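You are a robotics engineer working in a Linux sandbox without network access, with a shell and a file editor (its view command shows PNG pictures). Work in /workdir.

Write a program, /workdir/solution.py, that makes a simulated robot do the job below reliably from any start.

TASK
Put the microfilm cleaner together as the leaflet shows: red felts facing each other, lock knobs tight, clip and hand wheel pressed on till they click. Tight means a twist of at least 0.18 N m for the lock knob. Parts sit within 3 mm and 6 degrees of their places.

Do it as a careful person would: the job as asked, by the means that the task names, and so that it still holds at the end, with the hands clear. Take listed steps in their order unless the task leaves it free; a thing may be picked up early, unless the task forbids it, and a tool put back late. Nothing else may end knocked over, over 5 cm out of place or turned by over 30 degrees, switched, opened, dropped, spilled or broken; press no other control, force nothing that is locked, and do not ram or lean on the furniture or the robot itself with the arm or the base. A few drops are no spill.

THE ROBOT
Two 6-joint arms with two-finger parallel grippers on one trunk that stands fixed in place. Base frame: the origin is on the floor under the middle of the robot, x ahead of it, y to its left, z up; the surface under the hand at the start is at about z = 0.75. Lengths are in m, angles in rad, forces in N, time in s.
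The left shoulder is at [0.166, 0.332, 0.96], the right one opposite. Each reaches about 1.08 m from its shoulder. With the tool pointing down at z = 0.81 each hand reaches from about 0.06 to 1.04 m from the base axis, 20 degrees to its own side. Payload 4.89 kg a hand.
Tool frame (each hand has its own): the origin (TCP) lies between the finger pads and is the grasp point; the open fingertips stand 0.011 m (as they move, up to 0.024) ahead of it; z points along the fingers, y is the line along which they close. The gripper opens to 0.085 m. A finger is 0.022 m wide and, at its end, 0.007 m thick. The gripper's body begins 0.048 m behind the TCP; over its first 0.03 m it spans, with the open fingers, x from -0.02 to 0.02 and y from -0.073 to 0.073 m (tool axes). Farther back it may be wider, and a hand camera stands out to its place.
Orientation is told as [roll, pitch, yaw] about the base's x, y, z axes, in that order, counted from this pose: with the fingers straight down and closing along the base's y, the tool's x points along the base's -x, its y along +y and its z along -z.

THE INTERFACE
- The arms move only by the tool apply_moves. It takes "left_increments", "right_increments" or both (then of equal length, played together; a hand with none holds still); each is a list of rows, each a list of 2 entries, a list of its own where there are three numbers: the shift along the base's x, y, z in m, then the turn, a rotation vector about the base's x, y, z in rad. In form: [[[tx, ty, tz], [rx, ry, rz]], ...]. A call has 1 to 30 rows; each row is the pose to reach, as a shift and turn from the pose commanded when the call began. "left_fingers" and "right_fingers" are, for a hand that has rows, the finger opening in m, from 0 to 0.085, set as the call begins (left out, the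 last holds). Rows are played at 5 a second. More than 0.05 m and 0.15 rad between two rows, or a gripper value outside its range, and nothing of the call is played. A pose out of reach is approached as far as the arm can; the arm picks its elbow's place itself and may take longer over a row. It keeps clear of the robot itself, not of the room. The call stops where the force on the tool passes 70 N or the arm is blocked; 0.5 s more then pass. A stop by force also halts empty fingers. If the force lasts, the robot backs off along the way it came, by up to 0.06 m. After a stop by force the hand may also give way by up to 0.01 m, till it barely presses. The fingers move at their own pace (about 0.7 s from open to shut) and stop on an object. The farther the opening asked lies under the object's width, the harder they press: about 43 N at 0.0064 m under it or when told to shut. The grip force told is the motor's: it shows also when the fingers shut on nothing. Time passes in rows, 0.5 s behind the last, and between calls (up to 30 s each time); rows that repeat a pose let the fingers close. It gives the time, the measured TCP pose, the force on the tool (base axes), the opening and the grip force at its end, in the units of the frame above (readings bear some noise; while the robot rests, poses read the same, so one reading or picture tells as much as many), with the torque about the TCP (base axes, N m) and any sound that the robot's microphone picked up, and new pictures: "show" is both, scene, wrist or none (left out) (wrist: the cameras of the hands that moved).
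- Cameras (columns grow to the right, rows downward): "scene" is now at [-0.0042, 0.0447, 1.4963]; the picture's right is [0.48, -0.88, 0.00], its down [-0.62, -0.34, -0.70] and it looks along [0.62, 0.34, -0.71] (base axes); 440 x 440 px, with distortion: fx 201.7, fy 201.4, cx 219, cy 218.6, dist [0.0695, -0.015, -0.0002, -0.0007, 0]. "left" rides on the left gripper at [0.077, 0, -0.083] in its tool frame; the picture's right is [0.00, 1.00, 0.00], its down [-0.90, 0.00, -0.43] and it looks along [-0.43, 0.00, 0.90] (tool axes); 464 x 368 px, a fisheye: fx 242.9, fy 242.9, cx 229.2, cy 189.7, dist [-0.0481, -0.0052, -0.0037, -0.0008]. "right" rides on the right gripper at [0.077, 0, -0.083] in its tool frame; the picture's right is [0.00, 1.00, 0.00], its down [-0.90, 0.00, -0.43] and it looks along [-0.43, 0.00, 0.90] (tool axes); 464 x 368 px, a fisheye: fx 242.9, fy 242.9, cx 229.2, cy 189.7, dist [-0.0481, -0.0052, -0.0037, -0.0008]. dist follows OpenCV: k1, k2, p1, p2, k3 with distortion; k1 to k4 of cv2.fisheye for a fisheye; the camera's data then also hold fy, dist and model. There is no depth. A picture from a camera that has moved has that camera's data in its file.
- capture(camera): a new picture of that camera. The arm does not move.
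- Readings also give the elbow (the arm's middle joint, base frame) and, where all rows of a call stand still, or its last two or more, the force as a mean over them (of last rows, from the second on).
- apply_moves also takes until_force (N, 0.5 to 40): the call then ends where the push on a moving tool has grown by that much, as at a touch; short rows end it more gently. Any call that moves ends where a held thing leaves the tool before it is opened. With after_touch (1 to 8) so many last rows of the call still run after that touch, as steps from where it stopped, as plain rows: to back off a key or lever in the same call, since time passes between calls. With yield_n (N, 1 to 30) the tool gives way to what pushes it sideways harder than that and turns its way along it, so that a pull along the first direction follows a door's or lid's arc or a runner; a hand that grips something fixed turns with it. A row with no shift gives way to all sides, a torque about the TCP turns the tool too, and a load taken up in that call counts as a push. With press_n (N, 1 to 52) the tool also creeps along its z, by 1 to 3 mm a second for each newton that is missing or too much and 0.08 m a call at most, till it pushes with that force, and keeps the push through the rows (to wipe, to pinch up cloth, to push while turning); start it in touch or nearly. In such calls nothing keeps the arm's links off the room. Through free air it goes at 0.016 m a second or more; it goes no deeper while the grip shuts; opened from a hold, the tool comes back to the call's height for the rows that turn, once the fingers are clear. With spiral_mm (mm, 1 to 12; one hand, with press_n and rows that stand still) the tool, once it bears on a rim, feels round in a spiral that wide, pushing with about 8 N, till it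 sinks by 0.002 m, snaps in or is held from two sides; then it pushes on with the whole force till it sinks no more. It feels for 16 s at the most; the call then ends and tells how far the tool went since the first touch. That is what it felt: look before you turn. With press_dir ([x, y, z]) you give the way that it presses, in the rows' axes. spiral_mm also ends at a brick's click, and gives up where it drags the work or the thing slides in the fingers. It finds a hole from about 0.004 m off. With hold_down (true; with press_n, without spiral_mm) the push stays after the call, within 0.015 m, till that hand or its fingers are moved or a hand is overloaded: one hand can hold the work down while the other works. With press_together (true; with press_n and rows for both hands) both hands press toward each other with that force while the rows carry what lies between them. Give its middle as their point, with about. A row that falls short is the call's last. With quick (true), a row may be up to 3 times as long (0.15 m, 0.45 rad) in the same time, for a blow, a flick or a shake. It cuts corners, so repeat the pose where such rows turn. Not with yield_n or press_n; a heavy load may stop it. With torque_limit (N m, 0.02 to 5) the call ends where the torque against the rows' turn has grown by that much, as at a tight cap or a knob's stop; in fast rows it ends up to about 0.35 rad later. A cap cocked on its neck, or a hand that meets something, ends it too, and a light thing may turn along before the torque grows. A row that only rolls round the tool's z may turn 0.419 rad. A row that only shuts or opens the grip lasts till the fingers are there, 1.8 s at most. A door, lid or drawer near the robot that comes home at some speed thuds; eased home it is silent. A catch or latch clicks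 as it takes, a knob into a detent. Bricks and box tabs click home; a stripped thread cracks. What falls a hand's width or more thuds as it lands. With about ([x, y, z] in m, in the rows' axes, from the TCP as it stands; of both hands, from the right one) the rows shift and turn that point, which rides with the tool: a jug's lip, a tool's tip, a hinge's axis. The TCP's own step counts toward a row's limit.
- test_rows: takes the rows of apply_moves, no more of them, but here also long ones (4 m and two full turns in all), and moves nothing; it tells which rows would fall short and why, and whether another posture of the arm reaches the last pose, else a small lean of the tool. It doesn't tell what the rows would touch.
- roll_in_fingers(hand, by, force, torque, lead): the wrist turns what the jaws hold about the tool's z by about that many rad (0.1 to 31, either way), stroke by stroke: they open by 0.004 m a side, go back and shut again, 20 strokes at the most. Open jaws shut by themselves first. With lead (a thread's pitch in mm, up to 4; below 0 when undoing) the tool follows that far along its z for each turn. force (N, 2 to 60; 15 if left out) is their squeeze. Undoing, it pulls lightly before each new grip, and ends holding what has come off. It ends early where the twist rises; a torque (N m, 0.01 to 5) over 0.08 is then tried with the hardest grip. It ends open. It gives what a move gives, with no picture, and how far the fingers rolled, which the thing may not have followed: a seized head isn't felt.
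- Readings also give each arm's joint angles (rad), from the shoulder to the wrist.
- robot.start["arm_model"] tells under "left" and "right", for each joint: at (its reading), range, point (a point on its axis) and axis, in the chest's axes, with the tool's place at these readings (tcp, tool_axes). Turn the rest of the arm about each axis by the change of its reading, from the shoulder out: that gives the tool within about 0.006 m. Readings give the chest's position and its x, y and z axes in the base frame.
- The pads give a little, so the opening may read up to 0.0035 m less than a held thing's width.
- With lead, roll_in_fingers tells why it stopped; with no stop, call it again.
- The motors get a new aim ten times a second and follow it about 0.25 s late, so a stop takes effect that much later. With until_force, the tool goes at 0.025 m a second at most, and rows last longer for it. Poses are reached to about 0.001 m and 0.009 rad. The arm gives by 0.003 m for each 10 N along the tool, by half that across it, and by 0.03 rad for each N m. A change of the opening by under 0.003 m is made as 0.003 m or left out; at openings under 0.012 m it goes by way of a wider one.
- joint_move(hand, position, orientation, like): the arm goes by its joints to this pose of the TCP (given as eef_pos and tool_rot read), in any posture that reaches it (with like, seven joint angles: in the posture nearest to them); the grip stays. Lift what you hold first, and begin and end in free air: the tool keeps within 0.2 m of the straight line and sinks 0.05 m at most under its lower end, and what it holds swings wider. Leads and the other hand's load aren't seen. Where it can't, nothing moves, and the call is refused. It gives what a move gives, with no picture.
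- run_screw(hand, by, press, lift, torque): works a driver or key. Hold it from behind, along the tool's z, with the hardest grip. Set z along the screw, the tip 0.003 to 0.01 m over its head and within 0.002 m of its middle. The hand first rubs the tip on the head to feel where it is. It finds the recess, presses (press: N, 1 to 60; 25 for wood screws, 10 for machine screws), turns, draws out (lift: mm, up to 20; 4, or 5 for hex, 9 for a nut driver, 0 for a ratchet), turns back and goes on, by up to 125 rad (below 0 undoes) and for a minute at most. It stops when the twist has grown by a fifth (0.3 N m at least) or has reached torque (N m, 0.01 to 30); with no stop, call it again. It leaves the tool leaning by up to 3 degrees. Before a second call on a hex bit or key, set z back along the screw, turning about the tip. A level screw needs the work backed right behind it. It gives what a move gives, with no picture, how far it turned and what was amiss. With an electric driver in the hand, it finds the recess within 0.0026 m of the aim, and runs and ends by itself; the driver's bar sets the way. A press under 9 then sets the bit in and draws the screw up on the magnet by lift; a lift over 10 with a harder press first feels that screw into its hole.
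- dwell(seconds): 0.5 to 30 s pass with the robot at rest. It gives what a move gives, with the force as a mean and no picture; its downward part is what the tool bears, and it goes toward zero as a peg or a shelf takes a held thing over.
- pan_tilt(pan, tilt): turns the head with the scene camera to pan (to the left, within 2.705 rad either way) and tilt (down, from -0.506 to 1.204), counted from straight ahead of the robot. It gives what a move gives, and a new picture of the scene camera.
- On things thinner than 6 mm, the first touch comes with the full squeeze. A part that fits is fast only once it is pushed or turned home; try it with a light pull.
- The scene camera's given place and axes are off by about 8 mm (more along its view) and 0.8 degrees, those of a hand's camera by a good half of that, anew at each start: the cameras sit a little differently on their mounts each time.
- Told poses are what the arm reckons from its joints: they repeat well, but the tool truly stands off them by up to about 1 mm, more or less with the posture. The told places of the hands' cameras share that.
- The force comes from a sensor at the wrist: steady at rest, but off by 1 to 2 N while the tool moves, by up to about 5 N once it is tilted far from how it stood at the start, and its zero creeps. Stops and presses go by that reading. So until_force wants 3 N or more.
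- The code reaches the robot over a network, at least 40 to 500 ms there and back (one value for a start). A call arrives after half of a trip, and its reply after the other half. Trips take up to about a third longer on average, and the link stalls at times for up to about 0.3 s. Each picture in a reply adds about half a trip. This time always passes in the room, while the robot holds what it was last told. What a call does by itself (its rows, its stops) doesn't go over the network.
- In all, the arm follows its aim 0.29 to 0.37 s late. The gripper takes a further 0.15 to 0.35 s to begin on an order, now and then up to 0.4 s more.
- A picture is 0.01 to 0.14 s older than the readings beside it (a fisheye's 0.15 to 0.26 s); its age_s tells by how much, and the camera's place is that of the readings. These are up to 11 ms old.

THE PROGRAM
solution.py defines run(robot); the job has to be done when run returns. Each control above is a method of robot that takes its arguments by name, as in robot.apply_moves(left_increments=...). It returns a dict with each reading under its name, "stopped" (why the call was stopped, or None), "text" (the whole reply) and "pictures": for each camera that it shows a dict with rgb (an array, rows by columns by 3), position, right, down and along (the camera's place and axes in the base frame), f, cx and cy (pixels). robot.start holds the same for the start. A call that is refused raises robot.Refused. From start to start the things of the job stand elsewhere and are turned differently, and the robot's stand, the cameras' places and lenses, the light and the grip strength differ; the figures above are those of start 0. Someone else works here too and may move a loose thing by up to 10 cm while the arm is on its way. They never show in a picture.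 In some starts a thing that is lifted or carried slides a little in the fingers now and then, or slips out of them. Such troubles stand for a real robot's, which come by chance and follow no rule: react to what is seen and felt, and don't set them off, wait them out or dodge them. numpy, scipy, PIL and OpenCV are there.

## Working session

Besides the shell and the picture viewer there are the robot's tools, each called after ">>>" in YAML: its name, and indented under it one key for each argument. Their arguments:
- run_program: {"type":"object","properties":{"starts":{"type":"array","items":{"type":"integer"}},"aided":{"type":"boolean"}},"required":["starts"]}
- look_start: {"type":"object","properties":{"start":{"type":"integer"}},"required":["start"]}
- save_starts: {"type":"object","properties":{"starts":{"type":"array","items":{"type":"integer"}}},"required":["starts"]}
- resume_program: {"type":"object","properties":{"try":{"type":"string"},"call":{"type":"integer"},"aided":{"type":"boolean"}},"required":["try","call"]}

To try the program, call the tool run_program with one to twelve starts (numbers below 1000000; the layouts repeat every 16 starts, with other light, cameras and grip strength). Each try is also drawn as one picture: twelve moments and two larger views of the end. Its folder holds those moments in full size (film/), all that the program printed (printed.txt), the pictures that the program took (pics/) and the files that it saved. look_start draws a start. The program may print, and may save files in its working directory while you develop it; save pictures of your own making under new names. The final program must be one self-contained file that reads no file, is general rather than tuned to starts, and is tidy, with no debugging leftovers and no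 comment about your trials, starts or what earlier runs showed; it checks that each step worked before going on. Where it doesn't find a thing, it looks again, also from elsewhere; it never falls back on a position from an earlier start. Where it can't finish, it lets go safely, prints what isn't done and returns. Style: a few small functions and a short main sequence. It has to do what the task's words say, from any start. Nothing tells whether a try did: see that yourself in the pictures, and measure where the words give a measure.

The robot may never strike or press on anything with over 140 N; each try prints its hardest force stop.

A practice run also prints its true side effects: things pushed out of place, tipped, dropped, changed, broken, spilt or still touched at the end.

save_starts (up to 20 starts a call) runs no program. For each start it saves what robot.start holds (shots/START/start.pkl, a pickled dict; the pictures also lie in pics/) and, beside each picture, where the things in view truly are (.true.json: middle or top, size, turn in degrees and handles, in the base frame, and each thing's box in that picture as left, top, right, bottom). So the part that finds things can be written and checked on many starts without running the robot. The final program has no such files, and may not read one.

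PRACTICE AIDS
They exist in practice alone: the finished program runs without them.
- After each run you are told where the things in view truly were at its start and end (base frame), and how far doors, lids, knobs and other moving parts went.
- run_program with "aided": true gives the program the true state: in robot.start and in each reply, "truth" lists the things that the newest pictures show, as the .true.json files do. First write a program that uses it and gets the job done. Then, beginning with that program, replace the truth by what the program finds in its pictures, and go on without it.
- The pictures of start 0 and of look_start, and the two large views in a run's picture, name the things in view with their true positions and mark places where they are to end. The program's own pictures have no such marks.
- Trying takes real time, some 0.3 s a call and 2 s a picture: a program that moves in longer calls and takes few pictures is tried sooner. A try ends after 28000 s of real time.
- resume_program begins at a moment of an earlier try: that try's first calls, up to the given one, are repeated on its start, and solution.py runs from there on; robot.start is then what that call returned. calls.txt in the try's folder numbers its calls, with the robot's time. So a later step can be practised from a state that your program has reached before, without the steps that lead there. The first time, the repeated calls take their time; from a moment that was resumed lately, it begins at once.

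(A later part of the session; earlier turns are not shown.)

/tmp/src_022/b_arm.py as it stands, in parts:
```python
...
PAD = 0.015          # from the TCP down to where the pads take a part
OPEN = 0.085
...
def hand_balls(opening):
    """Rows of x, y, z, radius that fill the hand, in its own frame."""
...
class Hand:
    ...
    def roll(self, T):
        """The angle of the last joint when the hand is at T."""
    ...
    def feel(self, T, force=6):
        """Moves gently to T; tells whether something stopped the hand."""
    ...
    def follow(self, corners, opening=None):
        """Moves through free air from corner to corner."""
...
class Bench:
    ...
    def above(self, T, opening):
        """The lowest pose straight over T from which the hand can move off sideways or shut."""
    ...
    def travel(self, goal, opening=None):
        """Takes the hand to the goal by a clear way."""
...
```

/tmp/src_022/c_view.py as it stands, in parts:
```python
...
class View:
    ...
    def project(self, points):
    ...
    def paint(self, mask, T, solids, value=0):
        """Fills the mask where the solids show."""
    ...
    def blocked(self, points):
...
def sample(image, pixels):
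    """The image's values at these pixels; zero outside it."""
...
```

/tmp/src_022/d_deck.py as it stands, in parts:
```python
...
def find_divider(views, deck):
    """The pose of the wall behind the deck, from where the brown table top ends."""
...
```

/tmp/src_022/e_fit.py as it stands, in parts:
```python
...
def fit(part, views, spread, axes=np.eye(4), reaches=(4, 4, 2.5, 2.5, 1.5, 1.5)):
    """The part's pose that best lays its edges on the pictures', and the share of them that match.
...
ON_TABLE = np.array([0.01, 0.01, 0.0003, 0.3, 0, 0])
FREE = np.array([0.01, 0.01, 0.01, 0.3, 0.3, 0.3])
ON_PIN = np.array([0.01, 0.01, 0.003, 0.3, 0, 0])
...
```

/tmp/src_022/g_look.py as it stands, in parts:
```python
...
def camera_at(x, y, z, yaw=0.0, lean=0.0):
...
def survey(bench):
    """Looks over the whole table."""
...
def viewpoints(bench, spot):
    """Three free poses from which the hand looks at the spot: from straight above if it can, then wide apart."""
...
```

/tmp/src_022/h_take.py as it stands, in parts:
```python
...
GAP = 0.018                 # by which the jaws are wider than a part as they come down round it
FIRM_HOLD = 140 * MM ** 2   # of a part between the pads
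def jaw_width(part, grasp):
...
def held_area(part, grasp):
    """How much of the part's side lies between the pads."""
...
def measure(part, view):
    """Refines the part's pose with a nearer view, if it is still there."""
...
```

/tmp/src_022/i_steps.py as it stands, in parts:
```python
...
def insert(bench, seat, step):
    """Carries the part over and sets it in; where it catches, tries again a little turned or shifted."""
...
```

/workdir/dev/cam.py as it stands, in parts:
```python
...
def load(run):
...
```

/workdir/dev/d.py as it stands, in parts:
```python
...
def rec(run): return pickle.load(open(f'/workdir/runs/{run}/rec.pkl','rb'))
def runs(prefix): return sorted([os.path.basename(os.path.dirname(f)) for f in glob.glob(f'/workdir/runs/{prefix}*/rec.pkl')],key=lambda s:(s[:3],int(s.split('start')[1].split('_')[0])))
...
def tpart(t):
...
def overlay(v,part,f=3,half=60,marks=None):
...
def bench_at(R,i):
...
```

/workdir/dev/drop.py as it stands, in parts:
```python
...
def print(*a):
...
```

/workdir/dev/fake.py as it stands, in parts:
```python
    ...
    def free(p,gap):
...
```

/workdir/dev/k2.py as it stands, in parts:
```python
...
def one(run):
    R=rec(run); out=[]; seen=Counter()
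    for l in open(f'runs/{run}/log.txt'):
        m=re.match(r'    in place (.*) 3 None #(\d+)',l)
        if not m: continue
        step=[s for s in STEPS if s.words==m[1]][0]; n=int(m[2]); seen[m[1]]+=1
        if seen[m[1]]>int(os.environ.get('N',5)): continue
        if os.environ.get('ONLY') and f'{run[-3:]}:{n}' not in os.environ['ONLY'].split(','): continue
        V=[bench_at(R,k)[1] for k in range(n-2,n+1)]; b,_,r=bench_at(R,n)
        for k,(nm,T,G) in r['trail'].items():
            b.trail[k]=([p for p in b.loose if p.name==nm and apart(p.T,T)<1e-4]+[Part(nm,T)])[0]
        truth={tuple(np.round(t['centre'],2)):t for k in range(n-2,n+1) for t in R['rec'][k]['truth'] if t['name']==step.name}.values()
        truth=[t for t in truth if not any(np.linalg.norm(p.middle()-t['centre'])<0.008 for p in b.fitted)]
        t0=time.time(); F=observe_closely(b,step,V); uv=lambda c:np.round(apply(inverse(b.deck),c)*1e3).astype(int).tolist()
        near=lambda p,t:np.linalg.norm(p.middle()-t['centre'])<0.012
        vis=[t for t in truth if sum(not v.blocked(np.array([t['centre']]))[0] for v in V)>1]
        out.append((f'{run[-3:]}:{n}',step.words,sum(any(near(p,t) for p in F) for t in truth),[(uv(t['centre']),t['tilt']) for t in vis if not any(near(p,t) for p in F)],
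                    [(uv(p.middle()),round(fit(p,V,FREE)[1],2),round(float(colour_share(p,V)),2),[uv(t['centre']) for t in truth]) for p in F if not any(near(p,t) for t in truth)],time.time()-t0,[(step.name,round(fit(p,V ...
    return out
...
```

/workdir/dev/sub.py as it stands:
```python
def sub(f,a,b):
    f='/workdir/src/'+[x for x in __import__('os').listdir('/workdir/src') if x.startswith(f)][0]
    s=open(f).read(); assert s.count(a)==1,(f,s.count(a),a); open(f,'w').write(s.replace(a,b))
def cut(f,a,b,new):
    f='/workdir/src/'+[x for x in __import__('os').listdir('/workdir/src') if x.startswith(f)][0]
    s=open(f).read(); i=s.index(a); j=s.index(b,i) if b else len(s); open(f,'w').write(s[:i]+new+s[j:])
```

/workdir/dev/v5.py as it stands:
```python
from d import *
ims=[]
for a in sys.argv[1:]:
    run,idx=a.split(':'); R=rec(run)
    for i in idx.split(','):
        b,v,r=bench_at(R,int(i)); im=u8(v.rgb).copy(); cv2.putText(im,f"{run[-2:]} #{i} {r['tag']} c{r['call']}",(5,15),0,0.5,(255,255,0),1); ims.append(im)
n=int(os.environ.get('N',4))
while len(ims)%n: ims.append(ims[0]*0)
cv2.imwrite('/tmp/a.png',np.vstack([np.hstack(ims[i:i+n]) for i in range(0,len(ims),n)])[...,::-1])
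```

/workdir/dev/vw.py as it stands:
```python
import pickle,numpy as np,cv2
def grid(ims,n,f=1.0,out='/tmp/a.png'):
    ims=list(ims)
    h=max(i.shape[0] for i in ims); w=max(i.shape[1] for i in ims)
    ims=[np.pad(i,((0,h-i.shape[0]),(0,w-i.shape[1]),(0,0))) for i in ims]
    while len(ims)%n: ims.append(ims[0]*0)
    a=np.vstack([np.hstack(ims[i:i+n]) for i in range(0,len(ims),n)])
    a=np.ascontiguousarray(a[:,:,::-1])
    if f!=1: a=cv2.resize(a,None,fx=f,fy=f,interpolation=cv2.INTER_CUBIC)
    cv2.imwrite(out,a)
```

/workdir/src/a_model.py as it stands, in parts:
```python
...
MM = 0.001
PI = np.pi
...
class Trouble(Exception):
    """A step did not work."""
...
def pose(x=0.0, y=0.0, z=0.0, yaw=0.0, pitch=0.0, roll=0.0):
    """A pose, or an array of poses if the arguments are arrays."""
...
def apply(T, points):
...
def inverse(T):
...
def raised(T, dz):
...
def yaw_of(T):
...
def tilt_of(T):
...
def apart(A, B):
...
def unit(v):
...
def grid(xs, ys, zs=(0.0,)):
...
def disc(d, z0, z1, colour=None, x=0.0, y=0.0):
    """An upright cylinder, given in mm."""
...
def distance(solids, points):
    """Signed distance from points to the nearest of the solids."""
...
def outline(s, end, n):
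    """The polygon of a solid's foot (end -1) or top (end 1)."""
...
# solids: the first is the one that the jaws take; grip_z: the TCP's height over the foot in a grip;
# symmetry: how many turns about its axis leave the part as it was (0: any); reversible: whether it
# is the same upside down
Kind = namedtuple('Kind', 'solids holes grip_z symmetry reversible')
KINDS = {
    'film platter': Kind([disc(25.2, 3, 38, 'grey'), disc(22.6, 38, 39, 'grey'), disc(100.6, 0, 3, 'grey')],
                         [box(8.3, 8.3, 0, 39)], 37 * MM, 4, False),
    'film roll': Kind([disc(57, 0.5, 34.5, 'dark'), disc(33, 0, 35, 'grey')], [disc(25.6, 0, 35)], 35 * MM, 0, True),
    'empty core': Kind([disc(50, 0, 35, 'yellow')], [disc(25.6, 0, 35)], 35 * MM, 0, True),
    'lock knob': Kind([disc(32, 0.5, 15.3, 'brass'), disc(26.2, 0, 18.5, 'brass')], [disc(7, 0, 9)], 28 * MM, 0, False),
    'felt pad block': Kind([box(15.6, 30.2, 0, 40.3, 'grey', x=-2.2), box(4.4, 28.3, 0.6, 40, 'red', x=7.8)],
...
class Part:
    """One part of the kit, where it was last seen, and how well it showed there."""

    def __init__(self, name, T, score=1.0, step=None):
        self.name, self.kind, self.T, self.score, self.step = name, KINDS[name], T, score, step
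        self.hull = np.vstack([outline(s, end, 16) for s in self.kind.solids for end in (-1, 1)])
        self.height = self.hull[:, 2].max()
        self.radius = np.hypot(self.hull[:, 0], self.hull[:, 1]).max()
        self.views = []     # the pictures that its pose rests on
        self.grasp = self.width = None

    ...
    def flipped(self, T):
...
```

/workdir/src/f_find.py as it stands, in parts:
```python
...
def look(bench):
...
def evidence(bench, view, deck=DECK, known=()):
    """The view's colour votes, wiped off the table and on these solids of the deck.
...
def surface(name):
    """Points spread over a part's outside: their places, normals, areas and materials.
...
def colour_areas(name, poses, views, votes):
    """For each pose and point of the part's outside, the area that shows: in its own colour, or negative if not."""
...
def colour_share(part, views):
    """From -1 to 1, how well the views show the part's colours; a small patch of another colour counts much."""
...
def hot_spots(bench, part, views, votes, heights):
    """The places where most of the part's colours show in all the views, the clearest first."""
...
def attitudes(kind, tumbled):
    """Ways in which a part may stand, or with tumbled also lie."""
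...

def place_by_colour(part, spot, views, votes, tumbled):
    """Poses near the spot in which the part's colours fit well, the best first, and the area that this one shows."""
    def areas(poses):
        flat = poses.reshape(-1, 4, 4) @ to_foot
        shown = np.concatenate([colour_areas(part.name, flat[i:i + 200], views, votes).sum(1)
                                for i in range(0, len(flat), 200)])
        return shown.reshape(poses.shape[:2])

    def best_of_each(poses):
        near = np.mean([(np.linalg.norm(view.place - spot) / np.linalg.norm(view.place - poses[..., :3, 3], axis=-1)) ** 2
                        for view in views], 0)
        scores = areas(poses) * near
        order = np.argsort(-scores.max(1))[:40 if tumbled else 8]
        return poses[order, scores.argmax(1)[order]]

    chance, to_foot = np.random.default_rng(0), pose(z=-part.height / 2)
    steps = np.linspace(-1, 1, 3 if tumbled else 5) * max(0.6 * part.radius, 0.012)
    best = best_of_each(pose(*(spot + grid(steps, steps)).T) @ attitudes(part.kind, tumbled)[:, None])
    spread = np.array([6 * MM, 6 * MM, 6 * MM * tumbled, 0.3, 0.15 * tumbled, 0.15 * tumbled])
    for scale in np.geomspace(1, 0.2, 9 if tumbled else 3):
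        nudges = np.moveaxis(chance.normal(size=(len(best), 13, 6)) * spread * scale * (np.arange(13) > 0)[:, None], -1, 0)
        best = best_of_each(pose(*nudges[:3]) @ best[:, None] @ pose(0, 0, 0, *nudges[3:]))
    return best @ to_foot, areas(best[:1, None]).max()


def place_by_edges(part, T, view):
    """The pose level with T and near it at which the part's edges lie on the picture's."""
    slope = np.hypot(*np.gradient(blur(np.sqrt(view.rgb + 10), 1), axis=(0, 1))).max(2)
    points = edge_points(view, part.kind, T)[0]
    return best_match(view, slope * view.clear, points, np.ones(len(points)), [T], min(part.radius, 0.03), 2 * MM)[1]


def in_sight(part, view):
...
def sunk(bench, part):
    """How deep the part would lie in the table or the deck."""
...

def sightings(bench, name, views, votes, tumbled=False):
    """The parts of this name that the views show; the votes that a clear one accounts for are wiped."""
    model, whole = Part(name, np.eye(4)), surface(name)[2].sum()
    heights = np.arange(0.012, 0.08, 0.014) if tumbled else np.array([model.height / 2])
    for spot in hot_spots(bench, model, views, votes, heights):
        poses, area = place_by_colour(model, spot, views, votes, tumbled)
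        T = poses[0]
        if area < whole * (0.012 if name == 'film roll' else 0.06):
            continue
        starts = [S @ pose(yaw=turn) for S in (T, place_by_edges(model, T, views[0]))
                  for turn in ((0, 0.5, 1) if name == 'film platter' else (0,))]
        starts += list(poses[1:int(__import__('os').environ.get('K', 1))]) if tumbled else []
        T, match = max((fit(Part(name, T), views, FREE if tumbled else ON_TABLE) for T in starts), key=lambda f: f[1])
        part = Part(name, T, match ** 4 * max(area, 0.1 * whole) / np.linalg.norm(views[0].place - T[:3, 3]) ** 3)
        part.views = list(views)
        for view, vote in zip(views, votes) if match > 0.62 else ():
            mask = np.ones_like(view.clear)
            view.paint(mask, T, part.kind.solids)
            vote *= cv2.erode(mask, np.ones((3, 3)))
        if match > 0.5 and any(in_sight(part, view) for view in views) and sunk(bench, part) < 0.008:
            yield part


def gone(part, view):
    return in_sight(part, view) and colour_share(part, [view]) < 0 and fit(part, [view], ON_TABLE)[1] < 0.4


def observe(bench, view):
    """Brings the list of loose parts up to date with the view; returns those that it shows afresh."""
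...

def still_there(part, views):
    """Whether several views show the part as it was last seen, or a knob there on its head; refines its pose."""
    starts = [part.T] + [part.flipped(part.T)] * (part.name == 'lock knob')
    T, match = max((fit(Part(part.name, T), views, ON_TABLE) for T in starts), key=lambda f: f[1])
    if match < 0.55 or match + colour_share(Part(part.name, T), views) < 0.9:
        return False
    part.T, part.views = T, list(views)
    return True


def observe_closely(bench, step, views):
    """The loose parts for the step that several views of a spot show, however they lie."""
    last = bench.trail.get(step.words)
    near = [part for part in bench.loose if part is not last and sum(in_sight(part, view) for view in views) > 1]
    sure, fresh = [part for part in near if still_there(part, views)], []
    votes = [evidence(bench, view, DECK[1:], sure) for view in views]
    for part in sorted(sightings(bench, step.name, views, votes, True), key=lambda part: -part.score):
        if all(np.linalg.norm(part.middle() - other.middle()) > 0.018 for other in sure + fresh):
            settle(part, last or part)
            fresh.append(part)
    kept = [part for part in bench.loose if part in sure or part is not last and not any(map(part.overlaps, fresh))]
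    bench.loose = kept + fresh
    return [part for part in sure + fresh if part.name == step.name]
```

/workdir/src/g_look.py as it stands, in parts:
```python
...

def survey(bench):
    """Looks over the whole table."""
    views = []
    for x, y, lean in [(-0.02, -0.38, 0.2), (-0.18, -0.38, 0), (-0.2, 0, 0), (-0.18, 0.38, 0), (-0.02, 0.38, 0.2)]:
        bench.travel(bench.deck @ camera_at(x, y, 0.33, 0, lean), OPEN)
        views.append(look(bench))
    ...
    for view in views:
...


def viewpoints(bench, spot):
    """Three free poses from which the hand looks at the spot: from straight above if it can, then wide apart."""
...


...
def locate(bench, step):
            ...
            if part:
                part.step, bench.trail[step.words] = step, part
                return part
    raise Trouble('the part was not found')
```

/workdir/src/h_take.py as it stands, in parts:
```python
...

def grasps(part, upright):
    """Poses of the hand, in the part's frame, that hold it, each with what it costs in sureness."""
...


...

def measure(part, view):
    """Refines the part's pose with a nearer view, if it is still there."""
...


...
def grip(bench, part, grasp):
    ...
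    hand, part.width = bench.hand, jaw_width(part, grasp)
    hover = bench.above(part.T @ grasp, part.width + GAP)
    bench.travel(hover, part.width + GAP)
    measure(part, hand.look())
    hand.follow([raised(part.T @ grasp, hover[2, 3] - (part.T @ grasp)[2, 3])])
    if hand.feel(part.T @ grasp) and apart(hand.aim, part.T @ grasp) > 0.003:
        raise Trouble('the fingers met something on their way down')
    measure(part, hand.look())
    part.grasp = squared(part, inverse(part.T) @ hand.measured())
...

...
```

```bash
cd /workdir && sed -i 's/np.arccos(abs(p.T\[2,2\]))/np.arccos(min(1,abs(p.T[2,2])))/' dev/k2.py && time K=40 python3 dev/k2.py 022 021
```

```text
112:20 feed platter  GHOST [([32, 198, 49], 0.44, 0.86, [[157, 420, -11], [89, -307, -11]])]
112:131 guide roller  GHOST [([-71, 299, -10], 0.77, 0.89, [])]
131:65 take-up lock knob  GHOST [([123, 349, -19], 0.68, 1.0, [])]
131:77 take-up lock knob MISS [([31, -42, 21], 89)] 
135:30 take-up platter MISS [([11, 39, 42], 30)] 
135:105 near felt  GHOST [([146, -338, -12], 0.6, 0.15, [[-46, -350, -15]])]
135:110 near felt  GHOST [([145, -335, -14], 0.52, 0.36, [[-40, -420, -10]])]
135:172 guide roller MISS [([12, 120, 26], 0)] 
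135:175 guide roller MISS [([12, 120, 26], 0)] 
135:178 guide roller MISS [([12, 120, 26], 0)] 
135:181 guide roller MISS [([12, 120, 26], 0)] 
136 hits 125 miss 6 ghost 5 cpu 3.2
film platter 28 min [0.6  0.63] sum [1.37 1.44 1.56 1.59] err [1.3 1.4 1.5] tilt [1. 1. 1.]
film roll 9 min [0.77 0.45] sum [1.35 1.38 1.45 1.48] err [1.3 2.  2.4] tilt [0. 6. 6.]
empty core 12 min [0.84 0.79] sum [1.75 1.84 1.84 1.84] err [1.  1.  2.1] tilt [0. 0. 0.]
lock knob 19 min [0.64 0.62] sum [1.27 1.28 1.3  1.44] err [1.3 1.3 1.7] tilt [0. 1. 1.]
felt pad block 29 min [0.58 0.25] sum [0.87 0.97 1.06 1.24] err [1.3 1.8 3.4] tilt [ 1.  2. 10.]
pad clip 7 min [0.89 0.92] sum [1.81 1.9  1.94 1.95] err [0.5 0.6 0.9] tilt [0. 0. 0.]
dust roller 9 min [0.87 0.72] sum [1.59 1.59 1.61 1.61] err [1.2 1.3 1.4] tilt [0. 0. 0.]
guide roller 8 min [0.51 0.8 ] sum [1.41 1.53 1.57 1.69] err [2.2 2.3 4. ] tilt [2. 3. 8.]
hand wheel 4 min [0.69 0.7 ] sum [1.39 1.53 1.54 1.65] err [0.3 0.8 1.4] tilt [0. 0. 0.]
real	3m47.550s
user	7m21.392s
sys	0m2.895s
```

```bash
cd /workdir/dev && python3 - <<'E'
from sub import *
cut('f',"def place_by_colour(","def place_by_edges(",'''def place_by_colour(part, spot, views, votes, tumbled):
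    """Poses near the spot in which the part's colours fill the views, the best first, and the area that this shows."""
    def area(poses):
        return colour_areas(part.name, poses @ to_foot, views, votes).sum(1)

    def best_of_each(groups):
        nearness = sum(1 / ((view.place - groups[..., :3, 3]) ** 2).sum(-1) for view in views)
        scores = np.array([area(poses) for poses in groups]) * nearness
        order = np.argsort(-scores.max(1))[:40 if tumbled else 6]
        return groups[order, scores.argmax(1)[order]]

    chance, to_foot = np.random.default_rng(0), pose(z=-part.height / 2)
    steps = np.linspace(-1, 1, 3 if tumbled else 5) * max(0.6 * part.radius, 0.012)
    best = best_of_each(pose(*(spot + grid(steps, steps)).T) @ attitudes(part.kind, tumbled)[:, None])
    spread = np.array([6 * MM, 6 * MM, 6 * MM * tumbled, 0.3, 0.15 * tumbled, 0.15 * tumbled])
    for scale in np.geomspace(1, 0.2, 9 if tumbled else 4):
        nudges = chance.normal(size=(6, len(best), 13)) * spread[:, None, None] * scale * (np.arange(13) > 0)
        best = best_of_each(pose(*nudges[:3]) @ best[:, None] @ pose(0, 0, 0, *nudges[3:]))
    return best @ to_foot, area(best[:1])[0]


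''')
cut('f',"def sightings(","def gone(",'''def best_fit(name, starts, views, spread):
    """The part that fits the views best from one of these poses, and the share of its edges that match."""
    fits = [fit(Part(name, T), views, spread) for T in starts]
    T, match = max(fits, key=lambda f: 2 * f[1] + colour_share(Part(name, f[0]), views))
    return Part(name, T, views=views), match


def shows_well(part, match):
    return match > 0.55 and match + colour_share(part, part.views) > 0.9


def sightings(bench, name, views, votes, tumbled=False):
    """The parts of this name that the views show; the votes that a clear one accounts for are wiped."""
    model, whole = Part(name, np.eye(4)), surface(name)[2].sum()
    heights = np.arange(0.012, 0.08, 0.014) if tumbled else np.array([model.height / 2])
    for spot in hot_spots(bench, model, views, votes, heights):
        (first, *others), area = place_by_colour(model, spot, views, votes, tumbled)
        if area < whole * (0.012 if name == 'film roll' else 0.06):
            continue
        starts = [T @ pose(yaw=turn) for T in (first, place_by_edges(model, first, views[0]))
                  for turn in ((0, 0.5, 1) if name == 'film platter' else (0,))]
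        part, match = best_fit(name, starts + others * tumbled, views, FREE if tumbled else ON_TABLE)
        part.score = match ** 4 * max(area, 0.1 * whole) / np.linalg.norm(views[0].place - part.T[:3, 3]) ** 3
        for view, vote in zip(views, votes) if match > 0.62 else ():
            mask = np.ones_like(view.clear)
            view.paint(mask, part.T, part.kind.solids)
            vote *= cv2.erode(mask, np.ones((3, 3)))
        likely = shows_well(part, match) and sunk(bench, part) < 0.008 if tumbled else match > 0.5
        if likely and any(in_sight(part, view) for view in views):
            yield part


''')
sub('a',"def __init__(self, name, T, score=1.0, step=None):","def __init__(self, name, T, score=1.0, step=None, views=()):")
sub('a',"self.views = []     # the pictures that its pose rests on","self.views = list(views)        # the pictures that its pose rests on")
sub('a',"[disc(7, 0, 9)], 28 * MM, 0, False)","[disc(7, 0, 9)], 28 * MM, 0, True)")
sub('a',"""reversible: whether it
# is the same upside down""","""reversible: whether its
# outline is much the same upside down""")
cut('f',"def still_there(","def observe_closely(",'''def check_bore(knob):
    """Turns a knob's measured pose end for end if its dark bore shows at the wrong end."""
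    middle, ring, vote = grid(*[np.linspace(-3, 3, 5) * MM] * 2), outline(disc(18, 0, 0), 1, 12), 0
    for view, (end, sign) in product(knob.views, ((knob.T @ pose(roll=PI), -1), (knob.T @ pose(z=knob.height), 1))):
        if end[:3, 2] @ unit(view.place - end[:3, 3]) > 0.4 and not view.blocked(apply(end, ring)).any():
            inner, outer = (sample(view.rgb[..., 0], view.project(apply(end, points))) for points in (middle, ring))
            vote += sign * (0.65 - inner.min() / (np.median(outer) + 1))
    if vote > 0:
        knob.T = fit(Part(knob.name, knob.flipped(knob.T)), knob.views, ON_PIN)[0]


def still_there(part, views):
    """Whether several views show the part as it was last seen; refines its pose."""
    seen, match = best_fit(part.name, [part.T], views, ON_TABLE)
    if not shows_well(seen, match):
        return False
    part.T, part.views = seen.T, seen.views
    return True


''')
sub('f',"other.middle()) > 0.018 for other in sure + fresh","other.middle()) > min(part.radius, 0.03) for other in sure + fresh")
sub('g',"""                part.step, bench.trail[step.words] = step, part
""","""                part.step, bench.trail[step.words] = step, part
                if part.name == 'lock knob':
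                    check_bore(part)
""")
E
cd .. && time python3 dev/k2.py 022 021; time python3 dev/g1.py 021 022
```

```text
112:131 guide roller  GHOST [([-71, 299, -10], 0.77, 0.89, [])]
131:65 take-up lock knob  GHOST [([123, 349, -19], 0.68, 1.0, [])]
135:30 take-up platter MISS [([11, 39, 42], 30)] 
135:172 guide roller MISS [([12, 120, 26], 0)] 
135:175 guide roller MISS [([12, 120, 26], 0)] 
135:178 guide roller MISS [([12, 120, 26], 0)] 
135:181 guide roller MISS [([12, 120, 26], 0)] 
120:83 guide roller  GHOST [([-83, 178, 30], 0.49, 0.56, [[19, 360, -12]])]
136 hits 126 miss 5 ghost 3 cpu 3.4
film platter 28 min [0.59 0.63] sum [1.37 1.45 1.55 1.59] err [1.4 1.5 1.5] tilt [1. 1. 1.]
film roll 9 min [0.77 0.51] sum [1.42 1.44 1.45 1.48] err [1.3 2.  2.7] tilt [0. 6. 6.]
empty core 12 min [0.84 0.79] sum [1.75 1.84 1.84 1.84] err [1.  1.  2.1] tilt [0. 0. 0.]
lock knob 20 min [0.4 0.6] sum [1.02 1.04 1.12 1.17] err [1.3 1.3 1.7] tilt [0. 1. 1.]
felt pad block 29 min [0.58 0.24] sum [0.89 0.96 1.06 1.24] err [1.3 1.8 3.6] tilt [ 1.  2. 10.]
pad clip 7 min [0.89 0.92] sum [1.81 1.92 1.94 1.95] err [0.5 0.6 0.7] tilt [0. 0. 0.]
dust roller 9 min [0.87 0.72] sum [1.59 1.59 1.61 1.61] err [1.2 1.3 1.4] tilt [0. 0. 0.]
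guide roller 8 min [0.52 0.81] sum [1.41 1.53 1.56 1.69] err [2.2 2.4 4.2] tilt [2. 3. 9.]
hand wheel 4 min [0.69 0.7 ] sum [1.39 1.53 1.54 1.65] err [0.3 0.8 1.4] tilt [0. 0. 0.]
021_start69 miss [] false [] glance []
021_start70 miss [] false [] glance []
021_start78 miss [] false [] glance []
021_start79 miss [] false [] glance [(70, 'hand wheel')]
021_start102 miss [] false [] glance []
021_start111 miss [] false [] glance []
021_start117 miss [] false [] glance []
021_start119 miss [('lock knob', ([-151.,  251.]))] false [] glance []
021_start120 miss [('lock knob', ([ 197., -276.]))] false [] glance []
021_start121 miss [] false [] glance []
021_start148 miss [] false [] glance []
022_start111 miss [] false [] glance []
022_start112 miss [] false [] glance []
022_start128 miss [] false [] glance []
022_start129 miss [] false [] glance []
022_start130 miss [] false [] glance []
022_start131 miss [] false [] glance [(45, 'lock knob')]
022_start132 miss [] false [] glance []
022_start133 miss [] false [] glance []
022_start134 miss [] false [] glance []
022_start135 miss [] false [] glance []
real	3m58.206s
user	7m40.491s
sys	0m2.830s

real	2m10.981s
user	3m54.735s
sys	0m3.845s
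```

```bash
cd /workdir/dev && python3 - <<'E'
from sub import *
sub('a',"[disc(7, 0, 9)], 28 * MM, 0, True)","[disc(7, 0, 9)], 28 * MM, 0, False)")
sub('a',"""reversible: whether its
# outline is much the same upside down""","""reversible: whether it
# is the same upside down""")
E
cd .. && mv src /tmp/src_new && cp -r /tmp/src_022 src && python3 dev/g1.py 021_start79 021_start119 021_start120 022_start131; rm -r src && mv /tmp/src_new src; grep -n "knob" runs/021_start119/log.txt runs/021_start120/log.txt | cut -c1-170 | head -12;  grep -n "#120\|guide" runs/021_start120/log.txt | cut -c1-170 | head; python3 dev/v5.py 021_start120:81,82,83 022_start131:45
```

```text
021_start79 miss [] false [] glance []
021_start119 miss [('lock knob', ([-151.,  251.]))] false [] glance []
021_start120 miss [('lock knob', ([ 197., -276.]))] false [] glance [(91, 'hand wheel')]
022_start131 miss [] false [] glance [(45, 'lock knob')]
runs/021_start119/log.txt:41:feed lock knob t 341.1 call 164 #55 spot [-152.  252.  -21.] -> [-151.  251.  -21.] views 1 | true [-0.  -0.3 -0.7] tilt 0/0 loose 8
runs/021_start119/log.txt:50:    in place feed lock knob 1 (True, (1.0), 0.65, ' | true [ 1.1  0.3 -0.8] tilt 0/0') #59
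runs/021_start119/log.txt:51:take-up lock knob t 485.8 call 240 #60 spot [ 236. -387.  -21.] -> [ 237. -387.  -21.] views 1 | true [ 1.3  1.  -1. ] tilt 0/0 loose 7
runs/021_start119/log.txt:52:    ferry lock knob ((0.3), (0.3), ([  50., -360.,  -30.]))
runs/021_start119/log.txt:55:    in place take-up lock knob 3 None #65
runs/021_start119/log.txt:56:take-up lock knob t 523.8 call 257 #65 spot [  50. -360.  -21.] -> [  50. -359.  -21.] views 3 | true [-1.   0.7 -0.2] tilt 0/0 loose 7
runs/021_start119/log.txt:65:    in place take-up lock knob 1 (True, (0.82), 0.67, ' | true [ 0.3  0.6 -0.8] tilt 0/0') #69
runs/021_start120/log.txt:31:feed lock knob t 252.4 call 121 #40 spot [ 27. 441. -20.] -> [ 27. 440. -21.] views 1 | true [ 0.2  0.5 -2. ] tilt 0/0 loose 8
runs/021_start120/log.txt:39:    in place feed lock knob 1 (True, (1.0), 0.65, ' | true [ 0.4 -0.4 -2. ] tilt 0/0') #44
runs/021_start120/log.txt:40:take-up lock knob t 388.8 call 187 #45 spot [ 198. -277.  -21.] -> [ 196. -277.  -21.] views 1 | true [ 0.5 -0.6 -2. ] tilt 0/0 loose 7
runs/021_start120/log.txt:48:    in place take-up lock knob 1 (True, (0.78), 0.66, ' | true [-0.  -0.6 -2.1] tilt 0/0') #49
84:guide roller t 743.1 call 356 #78 spot [262. 256.  -9.] -> [261. 255.  -9.] views 1 | true [-0.3  2.2 -2.3] tilt 0/0 loose 2
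85:    ferry guide roller ((0.6), (0.6), ([ 20., 360., -32.]))
88:    in place guide roller 3 None #83
89:guide roller t 787.2 call 373 #83 spot [ 20. 360. -12.] -> [ 19. 360. -10.] views 3 | true [-0.7 -0.5 -2. ] tilt 0/0 loose 2
94:    in place guide roller 1 (True, (1.0), 0.68, ' | true [-0.  -0.3 -2.3] tilt 0/0') #87
```

View /tmp/a.png

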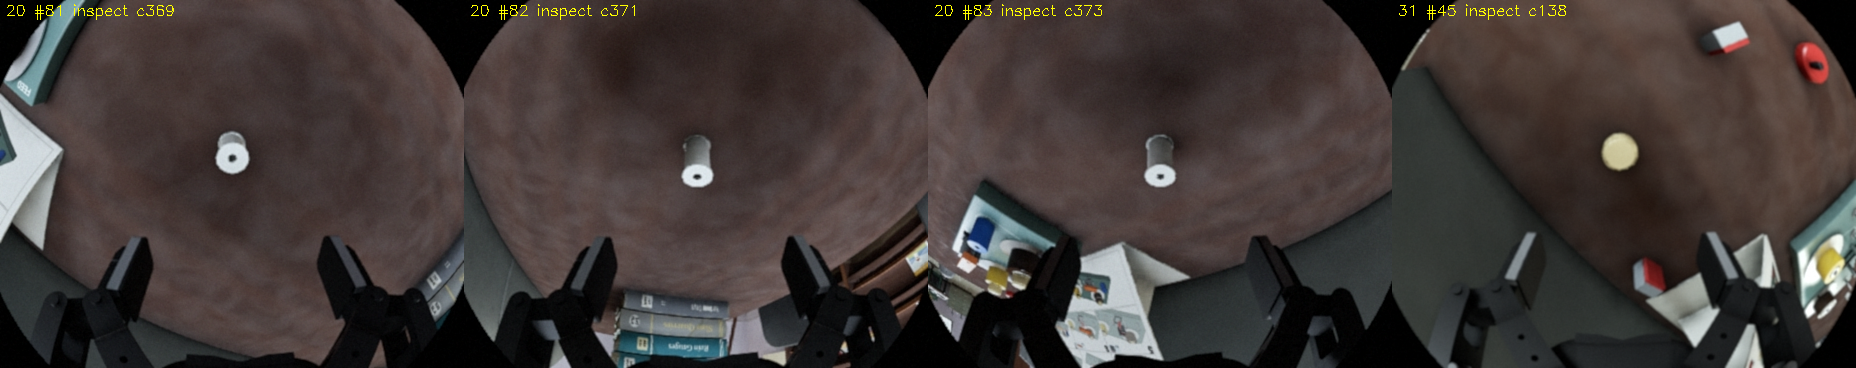

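```bash
cd /workdir/dev && python3 - <<'E'
from sub import *
sub('f',"        if likely and any(in_sight(part, view) for view in views):","        if likely and sum(in_sight(part, view) for view in views) > len(views) / 2:")
E
cd .. && cat > dev/k4.py <<'E'
from d import *
ims=[]
for a in sys.argv[1:]:
    s,ns,name=a.split(':'); R=rec(runs(s)[0]); name=[k for k in KINDS if name in k][0]
    for n in (map(int,ns.split(',')) if ns else [i for i,r in enumerate(R['rec']) if r['tag']=='survey'][:5]):
        b,v,r=bench_at(R,n); uv=lambda c:np.round(apply(inverse(b.deck),c)*1e3).astype(int).tolist()
        ts=[t for t in r['truth'] if t['name']==name and in_sight(tpart(t),v)]
        if not ts: continue
        print(a,n,[(uv(t['centre']),t['yaw'],round(fit(tpart(t),[v],ON_TABLE)[1],2),round(float(colour_share(tpart(t),[v])),2)) for t in ts])
        for t in ts: p=tpart(t); p.T=fit(p,[v],ON_TABLE)[0]; ims.append(overlay(v,p,5,30))
        votes=[evidence(b,v)]; model=Part(name,np.eye(4)); whole=surface(name)[2].sum()
        for spot in hot_spots(b,model,[v],votes,np.array([model.height/2])):
            (T,*_),area=place_by_colour(model,spot,[v],votes,False); p=Part(name,T)
            F=[fit(Part(name,S),[v],ON_TABLE) for S in (T,place_by_edges(model,T,v))]
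            print('  ',uv(spot),'->',uv(p.middle()),round(np.degrees(yaw_of(T))),'area',round(area/whole,3),[(uv(Part(name,S).middle()),round(m,2)) for S,m in F])
        observe(b,v); print('   obs',[(p.name,uv(p.middle())) for p in b.loose if any(np.linalg.norm(p.middle()-t['centre'])<0.04 for t in ts)])
while len(ims)%6: ims.append(ims[0]*0)
cv2.imwrite('/tmp/a.png',np.vstack([np.hstack(ims[i:i+6]) for i in range(0,len(ims),6)])[...,::-1])
E
python3 dev/k4.py 022_start131:45:knob 021_start119::knob 021_start120::knob 021_start79:70:wheel 021_start120:91:wheel
```

```text
022_start131:45:knob 45 [([215, -410, -21], -142.0, 0.5, 1.0)]
   [218, -410, -21] -> [216, -412, -21] 20 area 0.255 [([215, -412, -21], 0.5), ([215, -412, -21], 0.5)]
   obs [('lock knob', [215, -412, -20])]
021_start119::knob 10 [([238, -386, -21], 161.0, 0.67, 0.58)]
   [230, -386, -21] -> [238, -387, -21] -19 area 0.172 [([236, -388, -21], 0.68), ([236, -388, -21], 0.68)]
   obs [('lock knob', [236, -388, -21])]
021_start119::knob 11 [([238, -386, -21], 161.0, 0.8, 0.33)]
   [230, -386, -21] -> [238, -386, -21] 1 area 0.102 [([236, -388, -21], 0.8), ([236, -388, -21], 0.8)]
   obs [('lock knob', [236, -388, -21])]
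021_start119::knob 12 [([-151, 251, -21], 134.0, 0.6, 0.12)]
   [-154, 244, -21] -> [-152, 251, -21] -20 area 0.043 [([-152, 252, -21], 0.61), ([-152, 252, -21], 0.61)]
   obs []
021_start119::knob 13 [([-151, 251, -21], 134.0, 0.58, -0.37)]
   [-232, 202, -21] -> [-230, 210, -21] 17 area 0.266 [([-229, 216, -21], 0.38), ([-227, 226, -21], 0.42)]
   [-238, 166, -21] -> [-236, 179, -21] 34 area 0.268 [([-237, 182, -21], 0.38), ([-240, 167, -21], 0.5)]
   [-226, 238, -21] -> [-228, 221, -21] 27 area 0.259 [([-227, 226, -21], 0.41), ([-227, 226, -21], 0.42)]
   [-154, 262, -21] -> [-153, 258, -21] 3 area -0.028 [([-152, 251, -21], 0.58), ([-152, 251, -21], 0.58)]
   obs []
021_start120::knob 10 [([197, -276, -23], 152.0, 0.78, 1.0)]
   [194, -278, -21] -> [196, -278, -21] 14 area 0.28 [([198, -276, -21], 0.78), ([198, -276, -21], 0.78)]
   obs [('lock knob', [198, -276, -21])]
021_start120::knob 11 [([197, -276, -23], 152.0, 0.79, 0.92)]
   [200, -278, -21] -> [198, -277, -21] 17 area 0.276 [([199, -276, -21], 0.8), ([199, -276, -21], 0.8)]
   [164, -284, -21] -> [192, -279, -21] -28 area 0.2 [([199, -276, -21], 0.8), ([199, -276, -21], 0.8)]
   obs [('lock knob', [199, -276, -21])]
021_start120::knob 12 [([27, 441, -23], 94.0, 0.74, 0.95)]
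   obs []
021_start120::knob 13 [([27, 441, -23], 94.0, 0.68, 0.96), ([197, -276, -23], 152.0, 0.24, -0.99)]
   [26, 442, -21] -> [27, 439, -21] -5 area 0.279 [([27, 439, -21], 0.68), ([27, 439, -21], 0.68)]
   obs [('lock knob', [27, 439, -21])]
021_start120::knob 14 [([27, 441, -23], 94.0, 0.56, 0.66)]
   [26, 430, -21] -> [27, 440, -21] 44 area 0.182 [([27, 440, -21], 0.58), ([27, 440, -21], 0.58)]
   obs [('lock knob', [27, 440, -21])]
021_start79:70:wheel 70 [([-214, -146, -10], 19.0, 0.56, 0.67)]
   [-220, -146, -10] -> [-216, -146, -10] -45 area 0.215 [([-216, -146, -10], 0.4), ([-216, -146, -10], 0.4)]
   obs [('hand wheel', [-216, -146, -10])]
021_start120:91:wheel 91 [([50, -359, -12], 150.0, 0.5, 0.68)]
   [50, -362, -10] -> [50, -361, -10] 139 area 0.22 [([51, -359, -10], 0.6), ([51, -359, -10], 0.6)]
   [92, -344, -10] -> [51, -360, -10] 55 area 0.206 [([51, -359, -10], 0.5), ([51, -359, -10], 0.49)]
   obs [('hand wheel', [51, -359, -10])]
```

View /tmp/a.png

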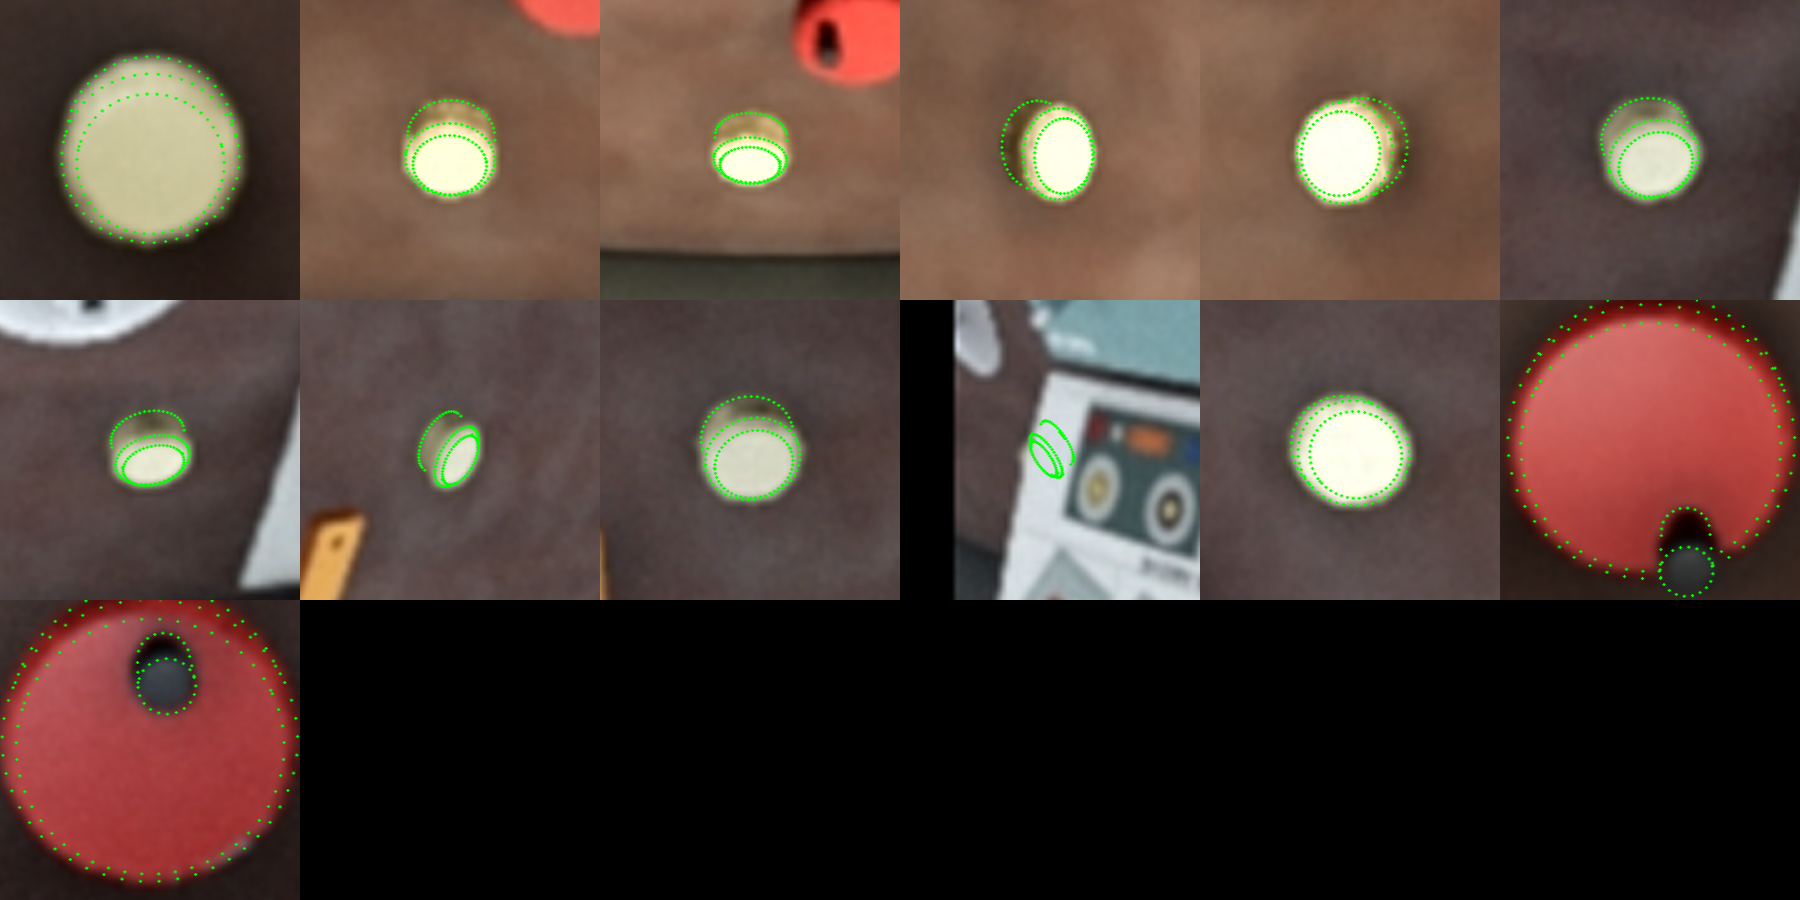

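```bash
cd /workdir/dev && python3 - <<'E'
from sub import *
sub('f',"[:40 if tumbled else 6]","[:40]")
sub('f',"starts + others * tumbled","starts + others")
# grasps: along the clip, approach along the fingers
cut('h',"def grasps(","def measure(",'''def approach(T):
    """Poses by which the hand comes to a grasp at T: down, and where it leans, in along its fingers."""
    poised = T @ pose(z=0.025 * (tilt_of(T) > 0.1))
    return [raised(poised, 0.05), raised(poised, 0.02), poised, T]


def grasps(part, upright):
    """Poses of the hand, in the part's frame, that hold it, each with what it costs in sureness."""
    body, tumbled = part.kind.solids[0], tilt_of(part.T) > 0.5
    long = body.half[0] > 0.04
    yaws = np.arange(0, 2 * PI, PI / 6 if body.round else PI if upright or long else PI / 2)
    leans = [0] if upright else np.arange(-12, 12) * PI / 12 if tumbled else np.arange(-4, 5) * 0.15
    cants = [0] if upright or tumbled or body.round else np.arange(-2, 3) * 0.15
    shifts = [0, -0.028, 0.028] if long and not upright else [0]
    heights = [part.kind.grip_z - PAD] + [body.centre[2]] * int(tumbled)
    backs = [0] if upright else np.arange(5) * 2.5 * MM
    for yaw, lean, cant, x, z, back in product(yaws, leans, cants, shifts, heights, backs):
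        grasp = pose(x + body.centre[0] * abs(np.cos(yaw)), 0, z, yaw, -lean, cant) @ pose(z=PAD + back)
        hold = held_area(part, grasp) / FIRM_HOLD if tilt_of(part.T @ grasp) < 1.1 else 0
        if hold > 0.3:
            balls = hand_balls(jaw_width(part, grasp) + GAP)
            centres = np.array([apply(inverse(part.T) @ T, balls[:, :3]) for T in approach(part.T @ grasp)])
            if (distance(part.kind.solids, centres) - balls[:, 3]).min() > 0:
                thin_way = not body.round and abs(np.sin(yaw)) > 0.5
                yield grasp, 0.03 * max(0, 1 - hold) + 0.3 * back + 0.01 * abs(cant) + 0.2 * abs(x) + 0.006 * thin_way


def plan(bench, part, places, upright):
    """The grasp and the place that leave the hand most room; None where none is free."""
    def merit(way, shut, wide):
        T = way[-1]
        room = min(bench.room([T], shut, part), bench.room(way, wide, part))
        return min(room, 0.012) - 0.0005 * abs(bench.hand.roll(T)) - 0.005 * tilt_of(T) ** 2 if room > 0 else -np.inf

    options, best, choice = [], -np.inf, None
    for grasp, cost in grasps(part, upright):
        width, T = jaw_width(part, grasp), part.T @ grasp
        options.append((merit([raised(T, 0.03)] + approach(T), width, width + GAP) - cost, grasp, width))
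    for (taking, grasp, width), place in product(sorted(options, key=lambda option: -option[0]), places):
        if taking + 0.012 > best and tilt_of(place @ grasp) < 1.1:
            total = taking + merit([raised(place @ grasp, dz) for dz in (0.06, 0.02, 0)], width, width + 0.004)
            if total > best:
                best, choice = total, (grasp, place)
    return choice


''')
sub('h',"""    hover = bench.above(part.T @ grasp, part.width + GAP)
    bench.travel(hover, part.width + GAP)
    measure(part, hand.look())
    hand.follow([raised(part.T @ grasp, hover[2, 3] - (part.T @ grasp)[2, 3])])
    if hand.feel(part.T @ grasp) and apart(hand.aim, part.T @ grasp) > 0.003:
        raise Trouble('the fingers met something on their way down')
""","""    bench.travel(bench.above(approach(part.T @ grasp)[-2], part.width + GAP), part.width + GAP)
    measure(part, hand.look())
    *_, poised, goal = approach(part.T @ grasp)
    hand.follow([raised(poised, hand.aim[2, 3] - poised[2, 3])])
    if (hand.feel(poised) or apart(poised, goal) > MM and hand.feel(goal)) and apart(hand.aim, goal) > 0.003:
        raise Trouble('the fingers met something on their way down')
""")
# wider search
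cut('g',"def survey(","def viewpoints(",'''def survey(bench, lookouts=LOOKOUTS):
    """Looks over the table from these places, those that the hand can reach."""
    views = []
    for x, y, lean in lookouts:
        T = bench.deck @ camera_at(x, y, 0.33, 0, lean)
        if bench.room([T], OPEN) > 0:
            bench.travel(T, OPEN)
            views.append(look(bench))
    bench.divider = find_divider(views, bench.deck) if lookouts is LOOKOUTS else bench.divider
    for view in views:
        observe(bench, view)
    return views


''')
E
cd .. && python3 - <<'E'
import sys; sys.path.insert(0,'dev')
import pickle,numpy as np
st=pickle.load(open('shots/0/start.pkl','rb')); print(st['arm_model']['left']['point'][:2], st['arm_model']['left']['axis'][:2])
E
python3 dev/v5.py 022_start134:50,51,52,53; grep -n "film roll" runs/022_start134/log.txt | cut -c1-150 | head -12; ls runs/022_start134 runs/022_start134/film
```

```text
[[0.06, 0.42, 0.0], [0.1664, 0.3321, 0.0]] [[0.0, 0.0, -1.0], [-0.7708, 0.6371, 0.0]]
21:film roll t 159.4 call 91 #31 spot [-137. -228.  -13.] -> [-137. -228.  -13.] views 1 | true [ 0.6 -0.4 -0.3] tilt 0/0 loose 9
24:   DROP film roll [-57. -81.  92.]
25:!! film roll: drop call 101 t 177.8 [-58. -81.  92.]
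26:    in place film roll 3 None #36
27:film roll t 194.7 call 110 #36 spot [-57. -81. -12.] -> None loose 8
28:    in place film roll 3 None #44
29:film roll t 227.8 call 126 #44 spot [  -4. -176.  -10.] -> None loose 8
30:    in place film roll 3 None #47
31:film roll t 244.4 call 132 #47 spot [-94. -26. -10.] -> [-97. -89. -36.] views 3 | true [ -12.4 -269.    42.7] tilt 90/104 loose 11
32:    ferry film roll None
33:!! film roll: the part cannot be reached call 132 t 244.4 [-103.    7.  102.]
34:    in place film roll 3 None #50
runs/022_start134:
calls.txt
film
film.png
log.txt
pics
printed.txt
rec.pkl
solution.py

runs/022_start134/film:
00_0s.png
01_37s.png
02_66s.png
03_102s.png
04_145s.png
05_217s.png
06_279s.png
07_396s.png
08_554s.png
09_736s.png
10_821s.png
11_958s.pngTraceback (most recent call last):
  File "/workdir/dev/v5.py", line 1, in <module>
    from d import *
  File "/workdir/dev/d.py", line 10, in <module>
    globals().update({k:v for k,v in src().items() if not k.startswith('__')})
                                     ~~~^^
  File "/workdir/dev/d.py", line 9, in src
    exec(compile(''.join(open(f).read() for f in fs),'sol','exec'),g); return g
    ~~~~^^^^^^^^^^^^^^^^^^^^^^^^^^^^^^^^^^^^^^^^^^^^^^^^^^^^^^^^^^^^^
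  File "sol", line 1000, in <module>
NameError: name 'LOOKOUTS' is not defined
```

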